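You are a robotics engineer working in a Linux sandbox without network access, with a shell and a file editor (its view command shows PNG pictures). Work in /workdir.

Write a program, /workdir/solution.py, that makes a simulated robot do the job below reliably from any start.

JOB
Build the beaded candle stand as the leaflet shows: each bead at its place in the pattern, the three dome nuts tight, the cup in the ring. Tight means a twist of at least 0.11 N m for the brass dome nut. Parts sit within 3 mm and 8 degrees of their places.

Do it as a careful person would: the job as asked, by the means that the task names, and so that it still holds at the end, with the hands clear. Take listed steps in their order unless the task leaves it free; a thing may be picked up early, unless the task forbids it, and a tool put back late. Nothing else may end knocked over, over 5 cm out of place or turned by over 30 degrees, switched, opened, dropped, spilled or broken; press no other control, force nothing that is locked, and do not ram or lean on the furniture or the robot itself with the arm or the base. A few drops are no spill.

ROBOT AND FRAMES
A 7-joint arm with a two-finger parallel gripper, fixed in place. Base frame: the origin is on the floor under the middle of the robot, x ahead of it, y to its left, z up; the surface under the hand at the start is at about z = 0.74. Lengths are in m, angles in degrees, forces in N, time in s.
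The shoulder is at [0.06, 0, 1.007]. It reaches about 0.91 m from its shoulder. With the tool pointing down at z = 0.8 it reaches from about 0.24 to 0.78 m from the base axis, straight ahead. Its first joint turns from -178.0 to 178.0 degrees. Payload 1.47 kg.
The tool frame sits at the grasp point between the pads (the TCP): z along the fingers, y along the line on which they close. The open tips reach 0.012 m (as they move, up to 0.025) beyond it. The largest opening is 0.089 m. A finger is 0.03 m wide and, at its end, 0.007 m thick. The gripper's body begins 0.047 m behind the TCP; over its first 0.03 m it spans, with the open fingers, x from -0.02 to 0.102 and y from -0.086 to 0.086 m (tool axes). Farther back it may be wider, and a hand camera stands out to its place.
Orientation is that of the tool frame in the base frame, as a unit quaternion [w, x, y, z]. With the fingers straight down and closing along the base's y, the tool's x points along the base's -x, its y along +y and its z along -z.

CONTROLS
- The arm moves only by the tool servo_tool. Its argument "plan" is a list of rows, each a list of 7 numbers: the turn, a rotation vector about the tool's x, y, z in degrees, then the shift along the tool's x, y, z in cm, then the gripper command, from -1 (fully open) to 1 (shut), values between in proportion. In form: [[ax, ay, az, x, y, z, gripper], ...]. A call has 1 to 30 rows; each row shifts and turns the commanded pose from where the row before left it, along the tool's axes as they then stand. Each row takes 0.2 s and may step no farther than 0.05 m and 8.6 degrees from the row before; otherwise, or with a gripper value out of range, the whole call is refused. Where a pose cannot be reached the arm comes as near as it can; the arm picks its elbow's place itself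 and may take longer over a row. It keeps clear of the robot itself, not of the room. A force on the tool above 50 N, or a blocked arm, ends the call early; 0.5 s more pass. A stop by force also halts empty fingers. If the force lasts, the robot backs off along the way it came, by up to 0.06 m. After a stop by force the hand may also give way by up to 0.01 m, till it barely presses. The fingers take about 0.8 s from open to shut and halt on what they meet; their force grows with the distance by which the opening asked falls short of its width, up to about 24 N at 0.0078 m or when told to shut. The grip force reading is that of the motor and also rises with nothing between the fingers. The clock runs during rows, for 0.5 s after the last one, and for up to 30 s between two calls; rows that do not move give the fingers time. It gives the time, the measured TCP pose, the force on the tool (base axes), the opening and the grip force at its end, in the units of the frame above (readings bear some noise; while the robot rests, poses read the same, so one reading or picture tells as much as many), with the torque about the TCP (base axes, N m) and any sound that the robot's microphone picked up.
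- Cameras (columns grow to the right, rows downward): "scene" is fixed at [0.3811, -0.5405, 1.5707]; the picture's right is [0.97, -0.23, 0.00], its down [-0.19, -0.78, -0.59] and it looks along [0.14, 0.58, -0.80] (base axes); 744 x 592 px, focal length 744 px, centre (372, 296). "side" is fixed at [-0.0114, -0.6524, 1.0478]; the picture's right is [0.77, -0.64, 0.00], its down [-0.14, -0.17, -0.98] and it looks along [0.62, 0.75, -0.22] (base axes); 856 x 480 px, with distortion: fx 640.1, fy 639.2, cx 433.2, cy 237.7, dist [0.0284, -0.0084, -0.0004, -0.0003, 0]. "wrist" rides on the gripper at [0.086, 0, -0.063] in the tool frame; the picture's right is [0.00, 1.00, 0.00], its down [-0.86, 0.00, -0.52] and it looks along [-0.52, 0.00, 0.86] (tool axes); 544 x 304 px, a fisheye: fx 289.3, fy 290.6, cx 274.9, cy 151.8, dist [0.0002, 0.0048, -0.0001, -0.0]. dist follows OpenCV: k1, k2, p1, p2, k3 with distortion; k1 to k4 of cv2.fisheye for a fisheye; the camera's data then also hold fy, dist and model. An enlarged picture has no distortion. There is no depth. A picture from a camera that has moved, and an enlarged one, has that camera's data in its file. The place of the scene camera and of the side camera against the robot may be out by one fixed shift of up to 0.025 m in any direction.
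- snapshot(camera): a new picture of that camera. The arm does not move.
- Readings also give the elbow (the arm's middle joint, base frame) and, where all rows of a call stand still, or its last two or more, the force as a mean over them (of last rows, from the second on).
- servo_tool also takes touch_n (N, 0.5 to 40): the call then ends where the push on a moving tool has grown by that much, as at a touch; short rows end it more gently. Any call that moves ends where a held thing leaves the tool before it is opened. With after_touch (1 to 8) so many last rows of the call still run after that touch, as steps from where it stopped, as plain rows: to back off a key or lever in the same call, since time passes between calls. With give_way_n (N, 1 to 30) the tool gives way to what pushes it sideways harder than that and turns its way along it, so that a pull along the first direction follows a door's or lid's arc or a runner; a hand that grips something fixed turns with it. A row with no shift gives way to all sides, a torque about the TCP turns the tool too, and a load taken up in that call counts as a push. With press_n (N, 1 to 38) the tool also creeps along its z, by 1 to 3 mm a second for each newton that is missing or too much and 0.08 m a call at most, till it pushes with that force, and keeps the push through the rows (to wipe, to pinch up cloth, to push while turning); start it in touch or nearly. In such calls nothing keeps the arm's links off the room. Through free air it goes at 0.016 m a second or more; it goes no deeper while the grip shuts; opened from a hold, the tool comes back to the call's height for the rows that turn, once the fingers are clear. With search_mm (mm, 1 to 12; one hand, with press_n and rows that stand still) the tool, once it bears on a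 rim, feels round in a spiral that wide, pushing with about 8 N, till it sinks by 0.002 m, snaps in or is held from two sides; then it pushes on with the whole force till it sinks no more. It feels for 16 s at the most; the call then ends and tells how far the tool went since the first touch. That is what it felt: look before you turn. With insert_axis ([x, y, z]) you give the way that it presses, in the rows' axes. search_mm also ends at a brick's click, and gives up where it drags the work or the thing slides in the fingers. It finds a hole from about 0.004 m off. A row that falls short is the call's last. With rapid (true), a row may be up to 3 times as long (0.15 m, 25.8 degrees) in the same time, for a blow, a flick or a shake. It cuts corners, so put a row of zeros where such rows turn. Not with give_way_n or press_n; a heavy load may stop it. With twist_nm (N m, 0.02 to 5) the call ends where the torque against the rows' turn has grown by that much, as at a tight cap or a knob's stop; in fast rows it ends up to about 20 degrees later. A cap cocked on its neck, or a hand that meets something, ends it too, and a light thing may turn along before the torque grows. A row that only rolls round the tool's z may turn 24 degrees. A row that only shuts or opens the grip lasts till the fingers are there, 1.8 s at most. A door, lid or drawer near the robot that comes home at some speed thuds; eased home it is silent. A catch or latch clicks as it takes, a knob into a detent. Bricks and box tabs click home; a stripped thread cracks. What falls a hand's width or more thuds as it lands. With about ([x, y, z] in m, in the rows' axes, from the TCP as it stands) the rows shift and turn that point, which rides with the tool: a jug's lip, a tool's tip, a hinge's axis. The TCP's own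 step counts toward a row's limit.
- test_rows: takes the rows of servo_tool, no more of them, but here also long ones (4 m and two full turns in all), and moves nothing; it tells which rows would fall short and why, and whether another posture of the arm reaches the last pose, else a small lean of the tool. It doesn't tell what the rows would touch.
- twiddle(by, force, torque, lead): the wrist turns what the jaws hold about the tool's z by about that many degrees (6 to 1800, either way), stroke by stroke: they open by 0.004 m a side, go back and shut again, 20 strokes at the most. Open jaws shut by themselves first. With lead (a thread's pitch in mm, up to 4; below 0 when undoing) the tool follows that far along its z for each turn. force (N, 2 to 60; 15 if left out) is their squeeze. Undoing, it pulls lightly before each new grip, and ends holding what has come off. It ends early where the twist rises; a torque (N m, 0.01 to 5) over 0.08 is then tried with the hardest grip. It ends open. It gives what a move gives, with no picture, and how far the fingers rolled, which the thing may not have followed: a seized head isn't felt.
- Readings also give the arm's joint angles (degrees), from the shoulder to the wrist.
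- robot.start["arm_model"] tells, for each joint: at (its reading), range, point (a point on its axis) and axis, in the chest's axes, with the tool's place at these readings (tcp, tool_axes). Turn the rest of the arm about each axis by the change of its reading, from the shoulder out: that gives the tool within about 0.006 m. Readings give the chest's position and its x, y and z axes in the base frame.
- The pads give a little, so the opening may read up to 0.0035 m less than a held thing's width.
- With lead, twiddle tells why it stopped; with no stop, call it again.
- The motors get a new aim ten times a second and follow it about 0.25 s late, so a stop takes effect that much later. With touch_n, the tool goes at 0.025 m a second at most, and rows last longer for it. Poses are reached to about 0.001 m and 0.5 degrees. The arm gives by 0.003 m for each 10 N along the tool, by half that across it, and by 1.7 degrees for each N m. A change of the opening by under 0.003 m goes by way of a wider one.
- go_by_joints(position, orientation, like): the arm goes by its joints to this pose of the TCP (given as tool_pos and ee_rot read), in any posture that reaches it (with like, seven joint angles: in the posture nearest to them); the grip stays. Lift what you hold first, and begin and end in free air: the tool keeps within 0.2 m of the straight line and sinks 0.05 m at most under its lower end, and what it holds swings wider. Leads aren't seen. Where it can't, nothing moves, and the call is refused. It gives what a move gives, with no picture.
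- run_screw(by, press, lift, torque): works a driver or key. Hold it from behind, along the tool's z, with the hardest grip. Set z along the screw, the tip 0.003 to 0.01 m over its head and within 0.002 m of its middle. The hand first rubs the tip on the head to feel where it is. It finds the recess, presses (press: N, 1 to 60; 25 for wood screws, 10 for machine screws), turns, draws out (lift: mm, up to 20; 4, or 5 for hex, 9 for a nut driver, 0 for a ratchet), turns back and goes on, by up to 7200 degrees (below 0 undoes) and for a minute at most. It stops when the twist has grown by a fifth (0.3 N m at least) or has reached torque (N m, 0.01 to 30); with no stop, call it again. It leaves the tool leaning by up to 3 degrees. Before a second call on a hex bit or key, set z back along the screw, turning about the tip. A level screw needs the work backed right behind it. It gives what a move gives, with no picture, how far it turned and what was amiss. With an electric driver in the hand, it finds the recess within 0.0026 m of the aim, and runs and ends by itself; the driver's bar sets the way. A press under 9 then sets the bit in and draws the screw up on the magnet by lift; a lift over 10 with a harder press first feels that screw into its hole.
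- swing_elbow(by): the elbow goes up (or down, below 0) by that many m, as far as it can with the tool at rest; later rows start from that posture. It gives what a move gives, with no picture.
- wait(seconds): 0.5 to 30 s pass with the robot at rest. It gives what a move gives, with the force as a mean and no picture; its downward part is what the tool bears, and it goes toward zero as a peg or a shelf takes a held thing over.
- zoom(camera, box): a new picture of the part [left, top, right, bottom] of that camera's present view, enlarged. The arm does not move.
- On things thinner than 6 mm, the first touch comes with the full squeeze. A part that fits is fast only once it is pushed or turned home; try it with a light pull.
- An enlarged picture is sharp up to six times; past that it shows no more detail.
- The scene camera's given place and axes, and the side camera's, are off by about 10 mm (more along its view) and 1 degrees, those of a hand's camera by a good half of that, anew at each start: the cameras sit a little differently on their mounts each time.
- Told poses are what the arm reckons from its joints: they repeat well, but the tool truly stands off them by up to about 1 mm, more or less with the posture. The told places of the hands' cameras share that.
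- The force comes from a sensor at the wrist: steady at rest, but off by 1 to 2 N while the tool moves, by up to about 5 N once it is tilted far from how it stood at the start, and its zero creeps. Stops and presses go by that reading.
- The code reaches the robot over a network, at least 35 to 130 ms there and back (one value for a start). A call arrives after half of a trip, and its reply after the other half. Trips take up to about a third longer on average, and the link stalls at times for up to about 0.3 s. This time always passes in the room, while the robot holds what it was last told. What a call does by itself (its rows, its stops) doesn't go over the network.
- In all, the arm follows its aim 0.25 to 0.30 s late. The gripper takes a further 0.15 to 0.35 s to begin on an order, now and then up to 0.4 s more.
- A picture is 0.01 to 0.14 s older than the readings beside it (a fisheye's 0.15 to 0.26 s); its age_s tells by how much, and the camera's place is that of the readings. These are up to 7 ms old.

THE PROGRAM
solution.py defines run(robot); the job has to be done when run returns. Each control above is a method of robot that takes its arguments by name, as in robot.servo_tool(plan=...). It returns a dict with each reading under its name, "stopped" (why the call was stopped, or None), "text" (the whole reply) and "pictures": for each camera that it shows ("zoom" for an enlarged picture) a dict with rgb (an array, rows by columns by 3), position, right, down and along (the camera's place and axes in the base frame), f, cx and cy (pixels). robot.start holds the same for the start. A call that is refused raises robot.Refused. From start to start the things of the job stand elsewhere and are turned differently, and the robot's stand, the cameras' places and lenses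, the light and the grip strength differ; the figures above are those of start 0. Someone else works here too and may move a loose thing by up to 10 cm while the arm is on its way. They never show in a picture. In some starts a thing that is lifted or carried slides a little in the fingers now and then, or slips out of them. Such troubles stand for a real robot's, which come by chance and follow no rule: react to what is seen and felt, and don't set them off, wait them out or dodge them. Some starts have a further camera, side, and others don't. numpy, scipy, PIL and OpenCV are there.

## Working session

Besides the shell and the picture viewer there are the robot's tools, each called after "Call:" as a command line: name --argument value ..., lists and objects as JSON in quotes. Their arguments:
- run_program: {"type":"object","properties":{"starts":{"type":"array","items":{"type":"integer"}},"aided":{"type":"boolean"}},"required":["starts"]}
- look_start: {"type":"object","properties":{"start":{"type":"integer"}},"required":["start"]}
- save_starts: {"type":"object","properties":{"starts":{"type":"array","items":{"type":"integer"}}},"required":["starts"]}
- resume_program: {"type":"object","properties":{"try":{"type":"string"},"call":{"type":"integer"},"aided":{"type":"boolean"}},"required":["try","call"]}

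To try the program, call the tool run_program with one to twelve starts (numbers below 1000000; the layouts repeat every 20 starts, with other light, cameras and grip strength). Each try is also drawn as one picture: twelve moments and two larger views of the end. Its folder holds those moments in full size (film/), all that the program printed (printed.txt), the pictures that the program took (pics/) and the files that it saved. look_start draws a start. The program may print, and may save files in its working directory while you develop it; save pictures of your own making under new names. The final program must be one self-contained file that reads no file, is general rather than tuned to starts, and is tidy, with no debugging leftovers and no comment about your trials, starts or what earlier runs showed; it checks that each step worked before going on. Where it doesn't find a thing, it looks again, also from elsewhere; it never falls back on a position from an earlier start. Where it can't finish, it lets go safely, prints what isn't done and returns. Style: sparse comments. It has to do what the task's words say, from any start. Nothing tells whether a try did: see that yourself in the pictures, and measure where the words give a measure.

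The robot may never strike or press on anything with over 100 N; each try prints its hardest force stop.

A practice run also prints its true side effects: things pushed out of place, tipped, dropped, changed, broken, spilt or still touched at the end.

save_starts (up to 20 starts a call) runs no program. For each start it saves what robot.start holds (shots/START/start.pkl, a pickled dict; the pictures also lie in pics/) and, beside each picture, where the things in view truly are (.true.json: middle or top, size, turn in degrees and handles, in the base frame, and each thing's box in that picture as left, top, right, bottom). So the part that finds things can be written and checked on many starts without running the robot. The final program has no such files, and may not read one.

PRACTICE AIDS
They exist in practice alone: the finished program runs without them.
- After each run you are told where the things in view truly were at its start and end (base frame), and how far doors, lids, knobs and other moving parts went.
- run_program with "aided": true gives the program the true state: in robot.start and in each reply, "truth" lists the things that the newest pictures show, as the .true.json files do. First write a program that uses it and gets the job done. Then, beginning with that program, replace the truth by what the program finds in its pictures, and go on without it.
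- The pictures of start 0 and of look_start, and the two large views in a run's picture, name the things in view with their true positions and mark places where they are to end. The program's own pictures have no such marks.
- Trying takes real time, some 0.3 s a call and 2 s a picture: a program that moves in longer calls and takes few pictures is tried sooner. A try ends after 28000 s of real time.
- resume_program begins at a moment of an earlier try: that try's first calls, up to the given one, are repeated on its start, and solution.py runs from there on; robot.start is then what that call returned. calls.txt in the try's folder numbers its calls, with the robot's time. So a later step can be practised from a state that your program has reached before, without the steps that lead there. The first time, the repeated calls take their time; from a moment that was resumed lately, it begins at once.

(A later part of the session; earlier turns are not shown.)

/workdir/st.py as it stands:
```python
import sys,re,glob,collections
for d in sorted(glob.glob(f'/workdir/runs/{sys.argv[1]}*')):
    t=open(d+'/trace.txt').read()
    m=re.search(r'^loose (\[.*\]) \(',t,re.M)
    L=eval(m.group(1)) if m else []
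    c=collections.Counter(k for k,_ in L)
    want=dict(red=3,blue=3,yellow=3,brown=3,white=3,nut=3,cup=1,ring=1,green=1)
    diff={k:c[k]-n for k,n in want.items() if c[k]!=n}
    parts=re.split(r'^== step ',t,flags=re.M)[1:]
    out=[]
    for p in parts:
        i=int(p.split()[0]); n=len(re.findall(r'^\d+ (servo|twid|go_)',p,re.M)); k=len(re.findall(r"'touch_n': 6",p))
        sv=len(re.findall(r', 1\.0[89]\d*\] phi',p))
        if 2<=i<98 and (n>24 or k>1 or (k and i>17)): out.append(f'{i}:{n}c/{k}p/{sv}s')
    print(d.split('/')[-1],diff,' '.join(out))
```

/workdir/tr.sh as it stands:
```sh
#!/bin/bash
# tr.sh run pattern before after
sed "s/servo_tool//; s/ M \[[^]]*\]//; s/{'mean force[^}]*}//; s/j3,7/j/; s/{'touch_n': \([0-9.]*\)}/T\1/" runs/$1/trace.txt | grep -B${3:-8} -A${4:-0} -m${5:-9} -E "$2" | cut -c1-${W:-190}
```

Call:
run_program --starts '[53,54,55,56,57,58,59,60,61,62,63,64]'

```text
start 53: the program ran to its end; ended at 1398 s after 638 calls; force stops 0; side effects: none; picture: runs/033_start53/film.png
truly, at the start (base frame, m): brown wooden bead middle [0.74, 0.028, 0.757], turned -90.0 degrees; brown wooden bead middle [0.524, 0.085, 0.757], turned -90.0 degrees; brown wooden bead middle [0.622, 0.11, 0.757], turned 11.0 degrees; red round bead middle [0.584, 0.023, 0.757], turned -104.0 degrees; yellow round bead middle [0.45, 0.151, 0.749], turned -86.0 degrees; blue round bead middle [0.569, 0.249, 0.749], turned 32.0 degrees; blue round bead middle [0.73, 0.24, 0.749], turned 59.0 degrees; red round bead middle [0.74, 0.085, 0.757], turned -90.0 degrees; yellow round bead middle [0.535, 0.026, 0.757], turned -1.0 degrees; yellow round bead middle [0.578, 0.085, 0.757], turned -90.0 degrees; blue round bead middle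 [0.74, 0.142, 0.757], turned -90.0 degrees; red round bead middle [0.686, 0.028, 0.757], turned -90.0 degrees; white faceted bead middle [0.632, 0.028, 0.757], turned -90.0 degrees; white faceted bead middle [0.686, 0.085, 0.757], turned -90.0 degrees; white faceted bead middle [0.636, 0.247, 0.749], turned 107.0 degrees; wooden top ring middle [0.683, -0.333, 0.762], turned -88.0 degrees
truly, at the end (base frame, m): brown wooden bead middle [0.66, -0.119, 0.768], turned 1.0 degrees; brown wooden bead middle [0.582, -0.165, 0.768], turned 162.0 degrees; brown wooden bead middle [0.582, -0.075, 0.768], turned 11.0 degrees; red round bead middle [0.659, -0.12, 0.786], turned -101.0 degrees; blue round bead middle [0.582, -0.074, 0.822], turned -97.0 degrees; red round bead middle [0.582, -0.164, 0.822], turned 180.0 degrees; yellow round bead middle [0.582, -0.075, 0.786], turned -126.0 degrees; yellow round bead middle [0.582, -0.164, 0.804], turned -79.0 degrees; blue round bead middle [0.582, -0.164, 0.786], turned -1.0 degrees; red round bead middle [0.582, -0.074, 0.804], turned 179.0 degrees; white faceted bead middle [0.582, -0.164, 0.84], turned -161.0 degrees; white faceted bead middle [0.582, -0.074, 0.84], turned -90.0 degrees; white faceted bead middle [0.66, -0.12, 0.84], turned 105.0 degrees; wooden top ring middle [0.608, -0.12, 0.853], turned -90.0 degrees; brass candle cup middle [0.609, -0.119, 0.862], turned 32.0 degrees; brass dome nut middle [0.582, -0.164, 0.866], turned -134.0 degrees
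brown bead on the front right rod: the arm did not get there (stopped in row 7: the held thing left the tool; the commanded pose is now the measured one)
yellow bead on the front left rod: the arm did not get there (stopped in row 3: the held thing left the tool; the commanded pose is now the measured one)
dome nut on the front right rod: the arm did not get there (stopped in row 1: the held thing left the tool; the commanded pose is now the measured one)
The stand is built.

start 54: the program ran to its end; ended at 1149 s after 476 calls; force stops 0; side effects: none; picture: runs/033_start54/film.png
truly, at the start (base frame, m): brown wooden bead middle [0.761, 0.055, 0.758], turned -111.0 degrees; brown wooden bead middle [0.42, 0.121, 0.749], turned -174.0 degrees; brown wooden bead middle [0.665, 0.129, 0.757], turned 137.0 degrees; red round bead middle [0.588, 0.092, 0.757], turned 121.0 degrees; yellow round bead middle [0.449, 0.277, 0.749], turned 4.0 degrees; blue round bead middle [0.578, 0.192, 0.757], turned -90.0 degrees; blue round bead middle [0.669, 0.276, 0.749], turned -147.0 degrees; red round bead middle [0.74, 0.135, 0.757], turned -90.0 degrees; yellow round bead middle [0.537, 0.082, 0.757], turned -75.0 degrees; yellow round bead middle [0.578, 0.135, 0.757], turned -90.0 degrees; blue round bead middle [0.751, 0.201, 0.757], turned 32.0 degrees; red round bead middle [0.686, 0.078, 0.757], turned -90.0 degrees; white faceted bead middle [0.632, 0.078, 0.757], turned -90.0 degrees; white faceted bead middle [0.691, 0.175, 0.757], turned 41.0 degrees; white faceted bead middle [0.721, 0.262, 0.749], turned -1.0 degrees; wooden top ring middle [0.685, -0.281, 0.762], turned -89.0 degrees
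truly, at the end (base frame, m): brown wooden bead middle [0.66, -0.07, 0.768], turned -16.0 degrees; brown wooden bead middle [0.583, -0.116, 0.768], turned 108.0 degrees; brown wooden bead middle [0.582, -0.026, 0.768], turned 142.0 degrees; red round bead middle [0.659, -0.07, 0.786], turned 166.0 degrees; yellow round bead middle [0.583, -0.116, 0.804], turned 7.0 degrees; blue round bead middle [0.583, -0.116, 0.786], turned -3.0 degrees; blue round bead middle [0.582, -0.026, 0.822], turned -146.0 degrees; red round bead middle [0.583, -0.116, 0.822], turned 102.0 degrees; yellow round bead middle [0.582, -0.026, 0.786], turned -76.0 degrees; yellow round bead middle [0.66, -0.07, 0.822], turned -176.0 degrees; blue round bead middle [0.66, -0.07, 0.804], turned -10.0 degrees; red round bead middle [0.581, -0.026, 0.804], turned -29.0 degrees; white faceted bead middle [0.582, -0.116, 0.84], turned -28.0 degrees; white faceted bead middle [0.581, -0.026, 0.84], turned 42.0 degrees; white faceted bead middle [0.659, -0.07, 0.84], turned 101.0 degrees; wooden top ring middle [0.607, -0.071, 0.853], turned -89.0 degrees
The stand is built.

start 55: the program ran to its end; ended at 1138 s after 460 calls; force stops 0; side effects: none; picture: runs/033_start55/film.png
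truly, at the start (base frame, m): brown wooden bead middle [0.74, 0.128, 0.757], turned -90.0 degrees; brown wooden bead middle [0.537, 0.173, 0.757], turned 84.0 degrees; brown wooden bead middle [0.632, 0.185, 0.757], turned -90.0 degrees; red round bead middle [0.587, 0.143, 0.757], turned -47.0 degrees; yellow round bead middle [0.426, 0.227, 0.749], turned -153.0 degrees; blue round bead middle [0.53, 0.358, 0.749], turned -109.0 degrees; blue round bead middle [0.657, 0.226, 0.757], turned 112.0 degrees; red round bead middle [0.755, 0.184, 0.757], turned -155.0 degrees; yellow round bead middle [0.434, 0.127, 0.749], turned -90.0 degrees; yellow round bead middle [0.578, 0.185, 0.757], turned -90.0 degrees; blue round bead middle [0.732, 0.328, 0.749], turned 95.0 degrees; red round bead middle [0.699, 0.141, 0.757], turned -28.0 degrees; white faceted bead middle [0.632, 0.128, 0.757], turned -90.0 degrees; white faceted bead middle [0.686, 0.185, 0.757], turned -90.0 degrees; white faceted bead middle [0.615, 0.352, 0.749], turned -43.0 degrees; wooden top ring middle [0.693, -0.229, 0.762], turned -90.0 degrees
truly, at the end (base frame, m): brown wooden bead middle [0.66, -0.019, 0.768], turned 107.0 degrees; brown wooden bead middle [0.582, -0.066, 0.768], turned -141.0 degrees; brown wooden bead middle [0.581, 0.025, 0.768], turned -138.0 degrees; red round bead middle [0.659, -0.02, 0.786], turned 12.0 degrees; yellow round bead middle [0.583, -0.066, 0.804], turned -152.0 degrees; blue round bead middle [0.659, -0.019, 0.804], turned -108.0 degrees; blue round bead middle [0.583, -0.065, 0.786], turned 111.0 degrees; red round bead middle [0.582, -0.065, 0.822], turned 31.0 degrees; yellow round bead middle [0.581, 0.024, 0.786], turned -89.0 degrees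; yellow round bead middle [0.66, -0.02, 0.822], turned -89.0 degrees; blue round bead middle [0.581, 0.024, 0.822], turned -165.0 degrees; red round bead middle [0.582, 0.025, 0.804], turned 23.0 degrees; white faceted bead middle [0.583, -0.066, 0.84], turned -160.0 degrees; white faceted bead middle [0.581, 0.024, 0.84], turned -89.0 degrees; white faceted bead middle [0.66, -0.019, 0.84], turned -41.0 degrees; wooden top ring middle [0.608, -0.021, 0.853], turned -89.0 degrees
The stand is built.

start 56: the program ran to its end; ended at 1219 s after 533 calls; force stops 0; side effects: none; picture: runs/033_start56/film.png
truly, at the start (base frame, m): brown wooden bead middle [0.79, 0.128, 0.757], turned -90.0 degrees; brown wooden bead middle [0.492, 0.169, 0.749], turned -127.0 degrees; brown wooden bead middle [0.682, 0.185, 0.757], turned -90.0 degrees; red round bead middle [0.628, 0.128, 0.757], turned -90.0 degrees; yellow round bead middle [0.419, 0.183, 0.749], turned 118.0 degrees; blue round bead middle [0.579, 0.247, 0.757], turned -179.0 degrees; blue round bead middle [0.736, 0.242, 0.757], turned -90.0 degrees; red round bead middle [0.78, 0.188, 0.757], turned 178.0 degrees; yellow round bead middle [0.475, 0.07, 0.749], turned -113.0 degrees; yellow round bead middle [0.622, 0.193, 0.757], turned -104.0 degrees; blue round bead middle [0.778, 0.316, 0.749], turned 14.0 degrees; red round bead middle [0.736, 0.128, 0.757], turned -90.0 degrees; white faceted bead middle [0.682, 0.128, 0.757], turned -90.0 degrees; white faceted bead middle [0.736, 0.185, 0.757], turned -90.0 degrees; white faceted bead middle [0.682, 0.242, 0.757], turned -90.0 degrees; wooden top ring middle [0.742, -0.22, 0.762], turned -90.0 degrees
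truly, at the end (base frame, m): brown wooden bead middle [0.708, -0.018, 0.768], turned 104.0 degrees; brown wooden bead middle [0.63, -0.064, 0.768], turned 142.0 degrees; brown wooden bead middle [0.629, 0.026, 0.768], turned -35.0 degrees; red round bead middle [0.708, -0.019, 0.786], turned -162.0 degrees; yellow round bead middle [0.629, 0.026, 0.786], turned -175.0 degrees; blue round bead middle [0.631, -0.063, 0.786], turned -176.0 degrees; blue round bead middle [0.709, -0.018, 0.804], turned -89.0 degrees; red round bead middle [0.631, -0.064, 0.822], turned 178.0 degrees; yellow round bead middle [0.631, -0.064, 0.804], turned -113.0 degrees; yellow round bead middle [0.708, -0.018, 0.822], turned -34.0 degrees; blue round bead middle [0.63, 0.026, 0.822], turned -22.0 degrees; red round bead middle [0.63, 0.026, 0.804], turned -93.0 degrees; white faceted bead middle [0.631, -0.064, 0.84], turned -163.0 degrees; white faceted bead middle [0.708, -0.018, 0.84], turned -30.0 degrees; white faceted bead middle [0.63, 0.026, 0.84], turned -59.0 degrees; wooden top ring middle [0.656, -0.019, 0.853], turned -90.0 degrees
dome nut on the front right rod: the arm did not get there (stopped in row 2: the held thing left the tool; the commanded pose is now the measured one)
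The stand is built.

start 57: the program ran to its end; ended at 1186 s after 497 calls; force stops 0; side effects: none; picture: runs/033_start57/film.png
truly, at the start (base frame, m): brown wooden bead middle [0.74, 0.128, 0.757], turned -90.0 degrees; brown wooden bead middle [0.427, 0.179, 0.749], turned 146.0 degrees; brown wooden bead middle [0.632, 0.185, 0.757], turned -90.0 degrees; red round bead middle [0.578, 0.128, 0.757], turned -90.0 degrees; yellow round bead middle [0.58, 0.333, 0.749], turned -114.0 degrees; blue round bead middle [0.578, 0.242, 0.757], turned -90.0 degrees; blue round bead middle [0.673, 0.34, 0.749], turned -176.0 degrees; red round bead middle [0.746, 0.201, 0.757], turned 4.0 degrees; yellow round bead middle [0.531, 0.141, 0.757], turned 47.0 degrees; yellow round bead middle [0.592, 0.176, 0.757], turned 42.0 degrees; blue round bead middle [0.801, 0.329, 0.749], turned -138.0 degrees; red round bead middle [0.675, 0.13, 0.757], turned -149.0 degrees; white faceted bead middle [0.626, 0.102, 0.757], turned -165.0 degrees; white faceted bead middle [0.686, 0.185, 0.757], turned -90.0 degrees; white faceted bead middle [0.645, 0.262, 0.757], turned 26.0 degrees; wooden top ring middle [0.692, -0.22, 0.762], turned -90.0 degrees
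truly, at the end (base frame, m): brown wooden bead middle [0.659, -0.02, 0.768], turned 107.0 degrees; brown wooden bead middle [0.582, -0.065, 0.768], turned -123.0 degrees; brown wooden bead middle [0.581, 0.025, 0.768], turned -30.0 degrees; red round bead middle [0.659, -0.019, 0.786], turned 168.0 degrees; yellow round bead middle [0.659, -0.02, 0.822], turned -113.0 degrees; blue round bead middle [0.581, -0.065, 0.786], turned -4.0 degrees; blue round bead middle [0.659, -0.019, 0.804], turned -174.0 degrees; red round bead middle [0.581, -0.066, 0.822], turned -172.0 degrees; yellow round bead middle [0.581, 0.025, 0.786], turned 108.0 degrees; yellow round bead middle [0.581, -0.066, 0.804], turned 39.0 degrees; blue round bead middle [0.581, 0.025, 0.822], turned 2.0 degrees; red round bead middle [0.581, 0.025, 0.804], turned -87.0 degrees; white faceted bead middle [0.581, -0.066, 0.84], turned -164.0 degrees; white faceted bead middle [0.659, -0.02, 0.84], turned -149.0 degrees; white faceted bead middle [0.581, 0.025, 0.84], turned 176.0 degrees; wooden top ring middle [0.607, -0.02, 0.853], turned -90.0 degrees
The stand is built.

start 58: the program ran to its end; ended at 1354 s after 615 calls; force stops 0; side effects: none; picture: runs/033_start58/film.png
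truly, at the start (base frame, m): brown wooden bead middle [0.74, 0.128, 0.757], turned -90.0 degrees; brown wooden bead middle [0.449, 0.18, 0.749], turned 1.0 degrees; brown wooden bead middle [0.632, 0.185, 0.757], turned -90.0 degrees; red round bead middle [0.569, 0.104, 0.757], turned -35.0 degrees; yellow round bead middle [0.453, 0.325, 0.749], turned 82.0 degrees; blue round bead middle [0.556, 0.234, 0.757], turned 165.0 degrees; blue round bead middle [0.763, 0.334, 0.749], turned -179.0 degrees; red round bead middle [0.74, 0.185, 0.757], turned -90.0 degrees; yellow round bead middle [0.507, 0.133, 0.757], turned 68.0 degrees; yellow round bead middle [0.578, 0.185, 0.757], turned -90.0 degrees; blue round bead middle [0.74, 0.242, 0.757], turned -90.0 degrees; red round bead middle [0.677, 0.1, 0.758], turned 45.0 degrees; white faceted bead middle [0.617, 0.112, 0.757], turned 83.0 degrees; white faceted bead middle [0.687, 0.203, 0.757], turned -152.0 degrees; white faceted bead middle [0.565, 0.35, 0.749], turned -49.0 degrees; wooden top ring middle [0.692, -0.22, 0.762], turned -90.0 degrees
truly, at the end (base frame, m): brown wooden bead middle [0.659, -0.021, 0.768], turned -17.0 degrees; brown wooden bead middle [0.581, -0.066, 0.768], turned 64.0 degrees; brown wooden bead middle [0.58, 0.023, 0.768], turned -88.0 degrees; red round bead middle [0.659, -0.021, 0.786], turned -124.0 degrees; yellow round bead middle [0.659, -0.021, 0.822], turned 82.0 degrees; blue round bead middle [0.581, -0.066, 0.786], turned 110.0 degrees; blue round bead middle [0.58, 0.024, 0.822], turned -158.0 degrees; red round bead middle [0.581, -0.066, 0.822], turned -72.0 degrees; yellow round bead middle [0.58, 0.023, 0.786], turned 69.0 degrees; yellow round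 bead middle [0.581, -0.067, 0.804], turned -149.0 degrees; blue round bead middle [0.659, -0.02, 0.804], turned 2.0 degrees; red round bead middle [0.58, 0.024, 0.804], turned 54.0 degrees; white faceted bead middle [0.581, -0.067, 0.84], turned -69.0 degrees; white faceted bead middle [0.58, 0.024, 0.84], turned -73.0 degrees; white faceted bead middle [0.658, -0.021, 0.84], turned 47.0 degrees; wooden top ring middle [0.606, -0.021, 0.853], turned -90.0 degrees
red bead on the front right rod: the part has shifted in the fingers
white bead on the back rod: the arm did not get there (stopped in row 2: the held thing left the tool; the commanded pose is now the measured one)
dome nut on the back rod: the arm did not get there (stopped in row 1: the held thing left the tool; the commanded pose is now the measured one)
The stand is built.

start 59: the program ran to its end; ended at 1258 s after 531 calls; force stops 0; side effects: none; picture: runs/033_start59/film.png
truly, at the start (base frame, m): brown wooden bead middle [0.761, 0.133, 0.757], turned -124.0 degrees; brown wooden bead middle [0.332, 0.041, 0.749], turned -116.0 degrees; brown wooden bead middle [0.632, 0.185, 0.757], turned -90.0 degrees; red round bead middle [0.578, 0.141, 0.757], turned 82.0 degrees; yellow round bead middle [0.539, 0.298, 0.749], turned 129.0 degrees; blue round bead middle [0.578, 0.242, 0.757], turned -90.0 degrees; blue round bead middle [0.656, 0.268, 0.757], turned -7.0 degrees; red round bead middle [0.752, 0.211, 0.757], turned -171.0 degrees; yellow round bead middle [0.532, 0.111, 0.757], turned -123.0 degrees; yellow round bead middle [0.578, 0.185, 0.757], turned -90.0 degrees; blue round bead middle [0.727, 0.256, 0.757], turned -90.0 degrees; red round bead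 middle [0.686, 0.128, 0.757], turned -90.0 degrees; white faceted bead middle [0.632, 0.128, 0.757], turned -90.0 degrees; white faceted bead middle [0.686, 0.185, 0.757], turned -90.0 degrees; white faceted bead middle [0.606, 0.355, 0.749], turned -79.0 degrees; wooden top ring middle [0.692, -0.22, 0.762], turned -90.0 degrees
truly, at the end (base frame, m): brown wooden bead middle [0.582, 0.025, 0.768], turned -122.0 degrees; brown wooden bead middle [0.581, -0.066, 0.768], turned -92.0 degrees; brown wooden bead middle [0.659, -0.021, 0.768], turned -90.0 degrees; red round bead middle [0.659, -0.021, 0.786], turned 10.0 degrees; yellow round bead middle [0.66, -0.021, 0.822], turned -142.0 degrees; blue round bead middle [0.581, -0.066, 0.786], turned -49.0 degrees; blue round bead middle [0.66, -0.021, 0.804], turned -8.0 degrees; red round bead middle [0.58, -0.065, 0.822], turned -42.0 degrees; yellow round bead middle [0.582, 0.024, 0.786], turned -40.0 degrees; yellow round bead middle [0.581, -0.065, 0.804], turned -150.0 degrees; blue round bead middle [0.582, 0.025, 0.822], turned -11.0 degrees; red round bead middle [0.582, 0.025, 0.804], turned -33.0 degrees; white faceted bead middle [0.58, -0.065, 0.84], turned 141.0 degrees; white faceted bead middle [0.582, 0.024, 0.84], turned -37.0 degrees; white faceted bead middle [0.659, -0.021, 0.84], turned -78.0 degrees; wooden top ring middle [0.607, -0.02, 0.853], turned -91.0 degrees
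The stand is built.

start 60: the program ran to its end; ended at 1347 s after 617 calls; force stops 0; side effects: none; picture: runs/033_start60/film.png
truly, at the start (base frame, m): brown wooden bead middle [0.79, 0.128, 0.757], turned -90.0 degrees; brown wooden bead middle [0.49, 0.112, 0.749], turned -55.0 degrees; brown wooden bead middle [0.682, 0.17, 0.757], turned -179.0 degrees; red round bead middle [0.632, 0.102, 0.757], turned 127.0 degrees; yellow round bead middle [0.434, 0.11, 0.749], turned -55.0 degrees; blue round bead middle [0.648, 0.361, 0.749], turned -157.0 degrees; blue round bead middle [0.719, 0.309, 0.749], turned 128.0 degrees; red round bead middle [0.79, 0.185, 0.757], turned -90.0 degrees; yellow round bead middle [0.574, 0.154, 0.757], turned 91.0 degrees; yellow round bead middle [0.627, 0.212, 0.757], turned 79.0 degrees; blue round bead middle [0.777, 0.259, 0.757], turned -179.0 degrees; red round bead middle [0.739, 0.102, 0.757], turned 67.0 degrees; white faceted bead middle [0.682, 0.128, 0.757], turned -90.0 degrees; white faceted bead middle [0.736, 0.185, 0.757], turned -90.0 degrees; white faceted bead middle [0.672, 0.27, 0.757], turned -170.0 degrees; wooden top ring middle [0.742, -0.22, 0.762], turned -90.0 degrees
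truly, at the end (base frame, m): brown wooden bead middle [0.632, 0.023, 0.768], turned 18.0 degrees; brown wooden bead middle [0.709, -0.023, 0.768], turned 24.0 degrees; brown wooden bead middle [0.63, -0.067, 0.768], turned 34.0 degrees; red round bead middle [0.708, -0.024, 0.786], turned 37.0 degrees; yellow round bead middle [0.632, 0.023, 0.786], turned 5.0 degrees; blue round bead middle [0.632, 0.023, 0.822], turned -54.0 degrees; blue round bead middle [0.708, -0.024, 0.804], turned -143.0 degrees; red round bead middle [0.63, -0.068, 0.822], turned -141.0 degrees; yellow round bead middle [0.63, -0.067, 0.804], turned 24.0 degrees; yellow round bead middle [0.708, -0.023, 0.822], turned 71.0 degrees; blue round bead middle [0.63, -0.067, 0.786], turned -125.0 degrees; red round bead middle [0.631, 0.023, 0.804], turned 70.0 degrees; white faceted bead middle [0.629, -0.068, 0.84], turned 131.0 degrees; white faceted bead middle [0.708, -0.024, 0.84], turned -93.0 degrees; white faceted bead middle [0.632, 0.023, 0.84], turned -164.0 degrees; wooden top ring middle [0.656, -0.023, 0.853], turned -91.0 degrees
dome nut on the front right rod: the nut part did not go in
The stand is built.

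start 61: the program ran to its end; ended at 1192 s after 485 calls; force stops 0; side effects: none; picture: runs/033_start61/film.png
truly, at the start (base frame, m): brown wooden bead middle [0.74, 0.128, 0.757], turned -90.0 degrees; brown wooden bead middle [0.353, 0.068, 0.749], turned -43.0 degrees; brown wooden bead middle [0.632, 0.185, 0.757], turned -90.0 degrees; red round bead middle [0.578, 0.128, 0.757], turned -90.0 degrees; yellow round bead middle [0.449, 0.215, 0.749], turned 172.0 degrees; blue round bead middle [0.578, 0.242, 0.757], turned -90.0 degrees; blue round bead middle [0.685, 0.342, 0.749], turned 35.0 degrees; red round bead middle [0.74, 0.185, 0.757], turned -90.0 degrees; yellow round bead middle [0.409, 0.09, 0.749], turned 140.0 degrees; yellow round bead middle [0.552, 0.193, 0.757], turned 42.0 degrees; blue round bead middle [0.748, 0.234, 0.757], turned 26.0 degrees; red round bead middle [0.686, 0.128, 0.757], turned -90.0 degrees; white faceted bead middle [0.632, 0.128, 0.757], turned -90.0 degrees; white faceted bead middle [0.686, 0.185, 0.757], turned -90.0 degrees; white faceted bead middle [0.632, 0.242, 0.757], turned -90.0 degrees; wooden top ring middle [0.692, -0.22, 0.762], turned -90.0 degrees
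truly, at the end (base frame, m): brown wooden bead middle [0.582, 0.025, 0.768], turned 165.0 degrees; brown wooden bead middle [0.581, -0.065, 0.768], turned 55.0 degrees; brown wooden bead middle [0.66, -0.02, 0.768], turned 9.0 degrees; red round bead middle [0.659, -0.02, 0.786], turned -159.0 degrees; yellow round bead middle [0.582, -0.065, 0.804], turned 170.0 degrees; blue round bead middle [0.582, -0.065, 0.786], turned 1.0 degrees; blue round bead middle [0.581, 0.025, 0.822], turned -25.0 degrees; red round bead middle [0.582, -0.066, 0.822], turned 105.0 degrees; yellow round bead middle [0.581, 0.024, 0.786], turned -158.0 degrees; yellow round bead middle [0.659, -0.02, 0.822], turned 111.0 degrees; blue round bead middle [0.659, -0.02, 0.804], turned -146.0 degrees; red round bead middle [0.581, 0.025, 0.804], turned 119.0 degrees; white faceted bead middle [0.582, -0.065, 0.84], turned -160.0 degrees; white faceted bead middle [0.659, -0.02, 0.84], turned -30.0 degrees; white faceted bead middle [0.581, 0.025, 0.84], turned -60.0 degrees; wooden top ring middle [0.607, -0.02, 0.853], turned -89.0 degrees
The stand is built.

start 62: the program ran to its end; ended at 1123 s after 477 calls; force stops 0; side effects: none; picture: runs/033_start62/film.png
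truly, at the start (base frame, m): brown wooden bead middle [0.74, 0.178, 0.757], turned -90.0 degrees; brown wooden bead middle [0.514, 0.26, 0.757], turned 28.0 degrees; brown wooden bead middle [0.632, 0.235, 0.757], turned -90.0 degrees; red round bead middle [0.578, 0.178, 0.757], turned -90.0 degrees; yellow round bead middle [0.344, 0.248, 0.749], turned -55.0 degrees; blue round bead middle [0.578, 0.292, 0.757], turned -90.0 degrees; blue round bead middle [0.58, 0.375, 0.749], turned -22.0 degrees; red round bead middle [0.748, 0.242, 0.757], turned -81.0 degrees; yellow round bead middle [0.445, 0.236, 0.749], turned -112.0 degrees; yellow round bead middle [0.578, 0.235, 0.757], turned -90.0 degrees; blue round bead middle [0.626, 0.401, 0.749], turned -161.0 degrees; red round bead middle [0.686, 0.178, 0.757], turned -90.0 degrees; white faceted bead middle [0.632, 0.178, 0.757], turned -90.0 degrees; white faceted bead middle [0.686, 0.235, 0.757], turned -90.0 degrees; white faceted bead middle [0.634, 0.276, 0.757], turned -64.0 degrees; wooden top ring middle [0.692, -0.17, 0.762], turned -90.0 degrees
truly, at the end (base frame, m): brown wooden bead middle [0.66, 0.03, 0.768], turned 115.0 degrees; brown wooden bead middle [0.583, -0.017, 0.768], turned 48.0 degrees; brown wooden bead middle [0.581, 0.073, 0.768], turned -178.0 degrees; red round bead middle [0.66, 0.03, 0.786], turned -32.0 degrees; yellow round bead middle [0.581, 0.073, 0.786], turned -57.0 degrees; blue round bead middle [0.583, -0.017, 0.786], turned 1.0 degrees; blue round bead middle [0.659, 0.03, 0.804], turned -21.0 degrees; red round bead middle [0.582, -0.017, 0.822], turned 109.0 degrees; yellow round bead middle [0.582, -0.017, 0.804], turned -111.0 degrees; yellow round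 bead middle [0.66, 0.03, 0.822], turned -89.0 degrees; blue round bead middle [0.581, 0.074, 0.822], turned -162.0 degrees; red round bead middle [0.581, 0.074, 0.804], turned -147.0 degrees; white faceted bead middle [0.582, -0.017, 0.84], turned -160.0 degrees; white faceted bead middle [0.66, 0.029, 0.84], turned -89.0 degrees; white faceted bead middle [0.581, 0.074, 0.84], turned -62.0 degrees; wooden top ring middle [0.607, 0.028, 0.853], turned -89.0 degrees
The stand is built.

start 63: the program ran to its end; ended at 1434 s after 774 calls; force stops 0; side effects: none; picture: runs/033_start63/film.png
truly, at the start (base frame, m): brown wooden bead middle [0.74, 0.128, 0.757], turned -90.0 degrees; brown wooden bead middle [0.387, 0.163, 0.749], turned -106.0 degrees; brown wooden bead middle [0.623, 0.195, 0.757], turned 149.0 degrees; red round bead middle [0.578, 0.128, 0.757], turned -90.0 degrees; yellow round bead middle [0.519, 0.299, 0.749], turned 94.0 degrees; blue round bead middle [0.578, 0.242, 0.757], turned -90.0 degrees; blue round bead middle [0.669, 0.231, 0.757], turned -40.0 degrees; red round bead middle [0.76, 0.181, 0.757], turned 164.0 degrees; yellow round bead middle [0.521, 0.158, 0.757], turned 98.0 degrees; yellow round bead middle [0.578, 0.185, 0.757], turned -90.0 degrees; blue round bead middle [0.735, 0.36, 0.749], turned 49.0 degrees; red round bead middle [0.697, 0.117, 0.757], turned -72.0 degrees; white faceted bead middle [0.632, 0.128, 0.757], turned -90.0 degrees; white faceted bead middle [0.686, 0.185, 0.757], turned -90.0 degrees; white faceted bead middle [0.484, 0.362, 0.749], turned 152.0 degrees; wooden top ring middle [0.692, -0.22, 0.762], turned -90.0 degrees
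truly, at the end (base frame, m): brown wooden bead middle [0.658, -0.019, 0.768], turned 108.0 degrees; brown wooden bead middle [0.582, -0.066, 0.768], turned 2.0 degrees; brown wooden bead middle [0.58, 0.024, 0.768], turned 143.0 degrees; red round bead middle [0.659, -0.02, 0.786], turned -161.0 degrees; yellow round bead middle [0.658, -0.02, 0.822], turned -176.0 degrees; blue round bead middle [0.581, -0.066, 0.786], turned 125.0 degrees; blue round bead middle [0.659, -0.02, 0.804], turned 53.0 degrees; red round bead middle [0.582, -0.066, 0.822], turned 166.0 degrees; yellow round bead middle [0.58, 0.024, 0.786], turned 104.0 degrees; yellow round bead middle [0.582, -0.065, 0.804], turned -88.0 degrees; blue round bead middle [0.58, 0.024, 0.822], turned 150.0 degrees; red round bead middle [0.58, 0.024, 0.804], turned -41.0 degrees; white faceted bead middle [0.581, -0.066, 0.84], turned -159.0 degrees; white faceted bead middle [0.58, 0.024, 0.84], turned -88.0 degrees; white faceted bead middle [0.659, -0.02, 0.84], turned 150.0 degrees; wooden top ring middle [0.607, -0.021, 0.853], turned -89.0 degrees
blue bead on the front right rod: the part has shifted in the fingers
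red bead on the front left rod: the part has shifted in the fingers
dome nut on the back rod: the arm did not get there (stopped in row 1: the held thing left the tool; the commanded pose is now the measured one)
dome nut on the back rod: the nut did not get tight (the grip shut on nothing)
dome nut on the back rod: no nut part is in sight that the hand can get at
dome nut on the back rod: no nut part is in sight that the hand can get at
dome nut on the back rod: no nut part is in sight that the hand can get at
Not done: dome nut on the back rod; cup

start 64: the program ran to its end; ended at 1177 s after 464 calls; force stops 0; side effects: none; picture: runs/033_start64/film.png
truly, at the start (base frame, m): brown wooden bead middle [0.753, 0.027, 0.757], turned 8.0 degrees; brown wooden bead middle [0.524, 0.085, 0.757], turned -90.0 degrees; brown wooden bead middle [0.632, 0.085, 0.757], turned -90.0 degrees; red round bead middle [0.578, 0.028, 0.757], turned -90.0 degrees; yellow round bead middle [0.383, 0.176, 0.749], turned 119.0 degrees; blue round bead middle [0.578, 0.142, 0.757], turned -90.0 degrees; blue round bead middle [0.686, 0.126, 0.757], turned -22.0 degrees; red round bead middle [0.757, 0.1, 0.757], turned 99.0 degrees; yellow round bead middle [0.434, 0.087, 0.749], turned 84.0 degrees; yellow round bead middle [0.578, 0.085, 0.757], turned -90.0 degrees; blue round bead middle [0.744, 0.171, 0.758], turned -11.0 degrees; red round bead middle [0.686, 0.028, 0.757], turned -90.0 degrees; white faceted bead middle [0.628, 0.005, 0.757], turned -70.0 degrees; white faceted bead middle [0.686, 0.085, 0.757], turned -90.0 degrees; white faceted bead middle [0.577, 0.198, 0.749], turned -131.0 degrees; wooden top ring middle [0.692, -0.32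, 0.762], turned -90.0 degrees
truly, at the end (base frame, m): brown wooden bead middle [0.659, -0.119, 0.768], turned -139.0 degrees; brown wooden bead middle [0.581, -0.164, 0.768], turned -89.0 degrees; brown wooden bead middle [0.58, -0.075, 0.768], turned -89.0 degrees; red round bead middle [0.658, -0.119, 0.786], turned -161.0 degrees; yellow round bead middle [0.58, -0.075, 0.786], turned 124.0 degrees; blue round bead middle [0.581, -0.165, 0.786], turned 3.0 degrees; blue round bead middle [0.659, -0.119, 0.804], turned 68.0 degrees; red round bead middle [0.581, -0.165, 0.822], turned 105.0 degrees; yellow round bead middle [0.581, -0.165, 0.804], turned 86.0 degrees; yellow round bead middle [0.659, -0.119, 0.822], turned -89.0 degrees; blue round bead middle [0.58, -0.075, 0.822], turned 71.0 degrees; red round bead middle [0.58, -0.075, 0.804], turned -159.0 degrees; white faceted bead middle [0.58, -0.164, 0.84], turned -160.0 degrees; white faceted bead middle [0.659, -0.119, 0.84], turned -89.0 degrees; white faceted bead middle [0.58, -0.075, 0.84], turned -37.0 degrees; wooden top ring middle [0.607, -0.12, 0.853], turned -90.0 degrees
The stand is built.
```

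```bash
cd /workdir; cp -r src src_033; python3 st.py 033; W=210 ./tr.sh 033_start63 "== step 20" 0 95 1
```

```text
033_start53 {'white': 3} 2:35c/1p/4s 6:32c/0p/4s 13:43c/1p/0s 18:38c/0p/4s 20:30c/0p/0s 21:16c/1p/0s
033_start54 {'white': 1} 10:28c/1p/0s
033_start55 {} 11:28c/1p/0s 12:27c/0p/0s 21:18c/1p/0s
033_start56 {} 4:28c/1p/0s 9:18c/2p/0s 10:28c/1p/0s 11:28c/1p/0s 12:27c/0p/0s 18:38c/0p/4s 21:18c/1p/0s
033_start57 {'white': 1} 11:28c/1p/0s 12:27c/0p/0s 19:30c/0p/0s 21:36c/7p/0s
033_start58 {} 10:27c/0p/0s 11:37c/2p/0s 12:30c/1p/0s 16:47c/0p/4s 20:36c/0p/4s 21:18c/1p/0s
033_start59 {'white': 1} 3:35c/1p/0s 11:27c/0p/0s 12:30c/1p/0s 20:30c/0p/0s 21:18c/1p/0s
033_start60 {} 3:28c/1p/0s 5:27c/0p/0s 10:28c/1p/0s 11:27c/0p/0s 18:76c/13p/0s 19:30c/0p/0s 20:20c/1p/0s 21:19c/2p/0s
033_start61 {} 9:20c/2p/0s 10:29c/1p/0s
033_start62 {'white': 1} 2:21c/3p/0s 3:18c/2p/0s 11:30c/1p/0s 21:18c/1p/0s
033_start63 {} 5:35c/1p/0s 9:35c/1p/0s 11:28c/1p/0s 12:27c/0p/0s 20:114c/0p/53s
033_start64 {'white': 1} 4:27c/0p/0s 11:30c/1p/0s 21:18c/1p/0s
== step 20 dome nut on the back rod call 478
479  10  t 1023.1 [0.6068, -0.0015, 0.95] phi 90.0 tilt 0.1 F [-0.7, -0.1, 0.1] gap 0.0319 0.1 j 10.0 -88.1  
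   find_stand  -> [ 0.6063 -0.0211  0.74  ] lean 0.0 to -15 yaw 0.5 [0.43 0.   0.   0.   0.75]
481  13  t 1026.6 [0.5245, -0.1876, 0.9305] phi 0.0 tilt -0.0 F [-0.8, -0.6, 0.2] gap 0.0499 0.0 j -5.9 -22.6  
482  5  t 1028.2 [0.5244, -0.1877, 0.8302] phi 0.1 tilt 0.1 F [-0.5, -0.5, -0.2] gap 0.0499 0.1 j -5.6 -23.6  
   find_part (pic483, nut, [ 0.5245 -0.1877  0.757 ]) -> [ 0.5221 -0.1872  0.7572] lean 0.3 to 90 yaw -0.1 [0.42 0.  ]
   find_part (pic483, white, [ 0.5394 -0.1736  0.757 ]) -> None [0.71 0.02 0.71 0.   0.  ]
484  2  t 1029.9 [0.5225, -0.1878, 0.8305] phi 0.1 tilt 0.0 F [-0.6, -0.4, -0.3] gap 0.0299 0.0 j -5.7 -23.7  
485  3 T4.0 t 1032.9 [0.5218, -0.1868, 0.7747] phi 0.1 tilt 0.1 F [-0.6, -0.2, 0.0] gap 0.0299 0.1 j -5.1 -24.4  
486  1  t 1034.3 [0.5218, -0.1868, 0.7748] phi 0.1 tilt 0.1 F [-0.7, 0.0, 0.3] gap 0.0209 28.1 j -5.1 -24.4  
487  3  t 1035.5 [0.5219, -0.1866, 0.8303] phi 0.1 tilt 0.0 F [-0.8, -0.3, 0.0] gap 0.0 22.6 j -5.7 -23.6  
488  4  t 1036.2 [0.5238, -0.1874, 0.8317] phi 0.1 tilt -0.3 F [0.1, -0.9, 1.6] gap 0.0 22.2 j -5.7 -23.7 stopped in row 1: the held thing left the tool; the commanded pose is now the measured one {'stopped in 
## dome nut on the back rod: the arm did not get there (stopped in row 1: the held thing left the tool; the commanded pose is now the measured one)
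489  4  t 1037.6 [0.522, -0.1863, 0.9277] phi 0.1 tilt 0.1 F [-1.2, -0.5, -0.1] gap 0.0 22.6 j -6.1 -22.7  
490  1  t 1038.9 [0.5231, -0.1874, 0.929] phi 0.1 tilt -0.2 F [-0.8, -0.6, 0.0] gap 0.0889 0.2 j -6.2 -23.1  
491  14  t 1042.3 [0.606, -0.0007, 0.9496] phi 89.8 tilt -0.1 F [-1.0, -0.4, 0.0] gap 0.0889 0.1 j 9.3 -88.0  
   find_stand  -> [ 0.6064 -0.0208  0.74  ] lean 0.0 to -37 yaw 0.5 [0.43 0.   0.   0.   0.81]
493  4  t 1044.0 [0.6584, -0.0001, 0.9294] phi 89.8 tilt -0.1 F [-0.5, -0.6, 0.3] gap 0.0889 0.1 j 9.0 -87.1  
   find_fitted (pic494, nut, [ 0.6584 -0.0203  0.8685] lean 0.0 to -37 yaw 0.5) -> None [0. 0.]
495  4  t 1045.4 [0.6061, -0.001, 0.9495] phi 90.2 tilt -0.0 F [-0.6, -0.5, 0.1] gap 0.0889 0.1 j 9.5 -88.4  
   find_stand  -> [ 0.6065 -0.0207  0.74  ] lean 0.0 to -54 yaw 0.6 [0.44 0.   0.   0.   0.82]
497  11  t 1048.5 [0.6761, -0.0106, 0.9298] phi 30.0 tilt 0.1 F [-0.8, -0.7, 0.4] gap 0.0889 0.1 j 0.8 -30.8  
   find_fitted (pic498, nut, [ 0.6585 -0.0201  0.8685] lean 0.0 to -54 yaw 0.6) -> None [0. 0.]
499  19  t 1053.0 [0.6416, -0.0099, 0.9304] phi 149.9 tilt -0.2 F [-0.8, -0.3, 0.0] gap 0.0889 0.2 j 20.2 -145.1  
   find_fitted (pic500, nut, [ 0.6585 -0.0201  0.8685] lean 0.0 to -54 yaw 0.6) -> None [0. 0.]
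501  27  t 1059.0 [0.6759, -0.0303, 0.9303] phi -29.7 tilt -0.1 F [-0.7, -0.5, 0.4] gap 0.0889 0.1 j -8.0 24.3  
   find_fitted (pic502, nut, [ 0.6585 -0.0201  0.8685] lean 0.0 to -54 yaw 0.6) -> None [0. 0.]
503  11  t 1061.9 [0.5471, -0.0197, 1.0894] phi -89.9 tilt -0.2 F [-0.7, -0.9, 0.3] gap 0.0889 0.1 j -14.2 87.4  
   find_part (pic505, white, [0.7998 0.0783 0.749 ]) -> None [0.41 0.   0.   0.   0.  ]
   find_part (pic506, white, [ 0.8008 -0.0355  0.749 ]) -> [ 0.8164 -0.0462  0.7216] lean 60.9 to -2 yaw -36.7 [0.54 0.   0.   0.   0.  ]
   find_part (pic507, white, [0.8008 0.1287 0.749 ]) -> None [0.53 0.   0.   0.   0.  ]
508  8  t 1065.9 [0.5472, 0.2159, 1.0905] phi -90.0 tilt 0.1 F [-0.6, -0.6, 0.0] gap 0.0889 0.0 j -1.6 113.7  
   find_part (pic510, white, [0.7988 0.2076 0.749 ]) -> None [0.56 0.   0.   0.   0.  ]
   find_part (pic510, white, [0.7988 0.2418 0.749 ]) -> None [0.57 0.   0.   0.   0.  ]
511  27  t 1073.2 [0.5471, -0.0196, 1.0904] phi 90.1 tilt -0.2 F [-0.6, -0.6, 0.4] gap 0.0889 0.0 j -6.7 -92.7  
   find_part (pic513, white, [ 0.5816 -0.1326  0.757 ]) -> None [0.67 0.14 0.76 0.   0.  ]
   find_part (pic513, white, [ 0.5984 -0.1365  0.757 ]) -> None [0.61 0.43 0.72 0.   0.  ]
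   find_part (pic514, white, [ 0.7021 -0.1062  0.749 ]) -> None [0.29 0.37 0.48 0.   0.  ]
   find_part (pic515, white, [ 0.8038 -0.077   0.749 ]) -> [ 0.8236 -0.0723  0.7107] lean 57.3 to 2 yaw -39.4 [0.52 0.   0.   0.   0.  ]
   find_part (pic516, white, [ 0.5743 -0.081   0.866 ]) -> None [0.7  0.28 0.78 0.   0.  ]
517  8  t 1077.8 [0.5474, -0.255, 1.0899] phi 90.0 tilt -0.2 F [-0.4, -0.5, 0.2] gap 0.0889 0.1 j -17.8 -120.8  
   find_part (pic519, cup, [ 0.5849 -0.1854  0.765 ]) -> [ 0.5829 -0.1845  0.7618] lean 0.3 to 173 yaw -1.2 [0.95 0.13 0.  ]
   find_part (pic520, nut, [ 0.5194 -0.2184  0.757 ]) -> [ 0.5183 -0.2206  0.7568] lean 0.8 to 45 yaw 2.9 [0.41 0.15]
   find_part (pic521, green, [ 0.5826 -0.2747  0.757 ]) -> [ 0.5836 -0.2777  0.7454] lean 0.1 to 131 yaw -4.5 [1.   0.56 0.  ]
   find_part (pic522, white, [ 0.8028 -0.306   0.749 ]) -> None [0.43 0.   0.   0.   0.  ]
   find_part (pic522, white, [ 0.8058 -0.2869  0.749 ]) -> None [0.44 0.   0.   0.   0.  ]
   find_part (pic522, white, [ 0.8089 -0.2697  0.749 ]) -> None [0.64 0.   0.   0.   0.  ]
523  13  t 1083.4 [0.5182, -0.2207, 0.93] phi -0.3 tilt 0.1 F [-0.2, -0.7, 0.5] gap 0.0495 0.0 j -23.0 -28.7  
524  5  t 1085.0 [0.5181, -0.2208, 0.8301] phi 0.0 tilt -0.0 F [-0.5, -0.6, 0.2] gap 0.0495 0.1 j -24.5 -33.5  
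   find_part (pic525, nut, [ 0.5183 -0.2205  0.757 ]) -> [ 0.5129 -0.2181  0.7572] lean 0.3 to 57 yaw -22.0 [0.35 0.  ]
526  2  t 1087.1 [0.5169, -0.2182, 0.8301] phi 0.0 tilt -0.0 F [-0.6, -0.8, 0.1] gap 0.0297 0.0 j -24.5 -33.2  
527  3 T4.0 t 1090.0 [0.5165, -0.2184, 0.7754] phi -0.1 tilt -0.0 F [-0.7, -0.7, 0.3] gap 0.0297 0.0 j -21.7 -36.1  
528  1  t 1091.4 [0.5165, -0.2183, 0.7754] phi 0.0 tilt -0.0 F [-0.7, -0.7, 0.2] gap 0.0224 27.9 j -21.7 -36.1  
529  3  t 1092.6 [0.517, -0.2183, 0.8302] phi -0.0 tilt 0.1 F [-0.4, -0.3, -0.4] gap 0.0224 27.8 j -24.0 -33.0  
530  4  t 1094.1 [0.5164, -0.2178, 0.9304] phi -0.1 tilt -0.0 F [-0.4, -0.3, 0.0] gap 0.0224 27.8 j -25.6 -28.9  
531  5  t 1095.9 [0.4039, -0.2202, 0.9297] phi 0.0 tilt -0.0 F [-0.6, -0.7, 0.0] gap 0.0224 27.3 j -27.6 -27.9  
532  8  t 1098.1 [0.4034, -0.2201, 0.7917] phi -0.1 tilt 0.1 F [-0.4, -0.8, -0.1] gap 0.0224 28.5 j -27.6 -37.6  
533  9 T4.0 t 1100.8 [0.4039, -0.2203, 0.7675] phi -0.1 tilt -0.0 F [-0.6, -1.1, 0.8] gap 0.0224 27.9 j -25.6 -40.8 stopped in row 9: the force on the tool changed by as much as was asked; the commanded pose no
534  1  t 1102.1 [0.4038, -0.2203, 0.7675] phi -0.0 tilt -0.2 F [-0.2, -0.9, 0.4] gap 0.0319 0.1 j -25.3 -41.8  
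535  4  t 1103.5 [0.4037, -0.2197, 0.7976] phi -0.1 tilt -0.3 F [-0.4, -0.5, 0.4] gap 0.0319 0.0 j -27.4 -37.6  
536  4  t 1104.9 [0.4036, -0.2208, 0.9296] phi -0.1 tilt -0.1 F [-0.5, -0.3, 0.1] gap 0.0319 0.1 j -27.0 -28.0  
537  1  t 1106.3 [0.4004, -0.2203, 0.9297] phi -0.1 tilt -0.1 F [-0.1, -0.8, 0.0] gap 0.0499 0.2 j -27.0 -27.9  
538  5  t 1107.8 [0.3997, -0.2203, 0.8226] phi 0.5 tilt 0.2 F [-0.5, -1.0, 0.2] gap 0.0499 0.0 j -28.3 -34.5  
   find_part (pic539, nut, [ 0.3997 -0.2203  0.749 ]) -> [ 0.4015 -0.221   0.7493] lean 0.0 to -7 yaw -6.5 [0.39 0.  ]
540  2  t 1109.3 [0.4017, -0.2198, 0.8219] phi 0.0 tilt 0.2 F [-0.2, -0.7, 0.5] gap 0.0299 0.1 j -28.2 -34.1  
541  3 T4.0 t 1112.3 [0.4013, -0.2215, 0.7676] phi -0.1 tilt 0.2 F [-0.4, -0.7, 0.2] gap 0.0299 0.0 j -25.3 -40.9  
542  1  t 1113.5 [0.4013, -0.2215, 0.7677] phi -0.1 tilt 0.2 F [-0.4, -0.5, 0.4] gap 0.022 27.7 j -25.3 -40.9  
543  3  t 1114.7 [0.4008, -0.2215, 0.8223] phi -0.1 tilt 0.2 F [-0.8, -0.8, 0.2] gap 0.022 28.2 j -28.2 -34.3  
544  5  t 1116.3 [0.4008, -0.2211, 0.9303] phi -0.0 tilt -0.3 F [-0.5, -0.8, 0.2] gap 0.022 27.9 j -26.7 -28.7  
545  14  t 1119.7 [0.6577, -0.0189, 0.9305] phi 0.7 tilt -0.1 F [-0.3, -0.8, 0.1] gap 0.022 28.0 j -14.6 -6.9  
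546  3  t 1120.9 [0.6583, -0.0202, 0.9086] phi 0.7 tilt -0.1 F [-0.5, -1.0, -0.4] gap 0.022 27.6 j -14.3 -7.3  
   find_tip (pic547, [ 0.6585 -0.0201  0.865 ], 0.00799999999999998) -> [ 0.658  -0.0192  0.865 ] [0.79]
   find_held (pic547, nut, [0.0001 0.     0.0178] lean 179.8 to 178 yaw 6.3) -> [-0.0005 -0.0002  0.0172] lean 179.8 to 178 yaw 6.3 [0.48 0.  ]
548  5  t 1122.5 [0.6584, -0.019, 0.8956] phi 0.7 tilt -0.1 F [-0.8, -0.9, 0.0] gap 0.022 28.0 j -14.1 -7.2  
549  11 T4.0 t 1125.3 [0.6586, -0.0198, 0.8888] phi 0.8 tilt 0.2 F [-0.8, -0.7, 0.1] gap 0.0209 28.6 j -13.9 -7.6 stopped in row 11: the force on the tool changed by as much as was asked; the commanded pose now
550 twiddle 0 {'by': 1080, 'lead': 0.8, 'torque': 0.145} t 1145.8 [0.6594, -0.0193, 0.8879] phi 0.7 tilt -0.0 F [-0.5, -0.6, 0.6] gap 0.0 22.8 j -10.4 -6.4 the grip shut on nothing 
## dome nut on the back rod: the nut did not get tight (the grip shut on nothing)
551  2  t 1146.8 [0.6594, -0.0192, 0.9294] phi 0.7 tilt 0.1 F [-0.4, -0.6, 0.2] gap 0.0 22.8 j -10.6 -5.7  
552  14  t 1150.2 [0.6066, -0.0008, 0.9505] phi 90.0 tilt -0.2 F [-0.8, -0.8, 0.4] gap 0.0 22.9 j 2.3 -89.8  
   find_stand  -> [ 0.6066 -0.0209  0.74  ] lean 0.0 to -59 yaw 0.8 [0.45 0.   0.   0.   0.72]
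554  5  t 1152.1 [0.6584, -0.0003, 0.93] phi 90.0 tilt 0.2 F [-0.5, -0.9, -0.1] gap 0.0 22.0 j 2.3 -89.2  
   find_fitted (pic555, nut, [ 0.6586 -0.0202  0.8685] lean 0.0 to -59 yaw 0.8) -> None [0. 0.]
556  5  t 1153.7 [0.6067, -0.0008, 0.9502] phi 90.0 tilt 0.2 F [-0.6, -0.6, 0.4] gap 0.0 22.9 j 2.6 -89.4  
   find_stand  -> [ 0.6067 -0.021   0.74  ] lean 0.0 to -63 yaw 0.7 [0.48 0.   0.   0.   0.72]
558  11  t 1156.8 [0.6763, -0.0103, 0.9297] phi 29.9 tilt -0.0 F [-0.8, -0.6, 0.3] gap 0.0 22.5 j -5.4 -32.7  
   find_fitted (pic559, nut, [ 0.6587 -0.0204  0.8685] lean 0.0 to -63 yaw 0.7) -> None [0. 0.]
560  19  t 1161.2 [0.6411, -0.0104, 0.9295] phi 150.1 tilt -0.1 F [-0.9, -0.8, 0.5] gap 0.0 22.7 j 14.2 -147.2  
   find_fitted (pic561, nut, [ 0.6587 -0.0204  0.8685] lean 0.0 to -63 yaw 0.7) -> None [0. 0.]
562  27  t 1167.3 [0.6765, -0.0303, 0.9302] phi -29.8 tilt 0.2 F [-0.6, -0.5, 0.4] gap 0.0 22.9 j -15.2 21.9  
   find_fitted (pic563, nut, [ 0.6587 -0.0204  0.8685] lean 0.0 to -63 yaw 0.7) -> None [0. 0.]
564  11  t 1170.2 [0.5468, -0.0197, 1.09] phi -90.0 tilt -0.2 F [-0.5, -0.4, 0.3] gap 0.0889 0.1 j -22.1 87.2  
   find_part (pic566, white, [0.7998 0.0793 0.749 ]) -> None [0.41 0.   0.   0.   0.  ]
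   find_part (pic566, white, [0.8008 0.1287 0.749 ]) -> None [0.53 0.   0.   0.   0.  ]
   find_part (pic567, white, [ 0.8019 -0.0345  0.749 ]) -> [ 0.8166 -0.0455  0.7217] lean 60.9 to -3 yaw -39.8 [0.51 0.   0.   0.   0.  ]
568  8  t 1174.2 [0.5475, 0.2157, 1.0897] phi -90.0 tilt 0.2 F [-0.6, -0.6, 0.2] gap 0.0889 0.0 j -9.2 112.5  
   find_part (pic570, white, [0.7988 0.2076 0.749 ]) -> None [0.56 0.   0.   0.   0.  ]
```

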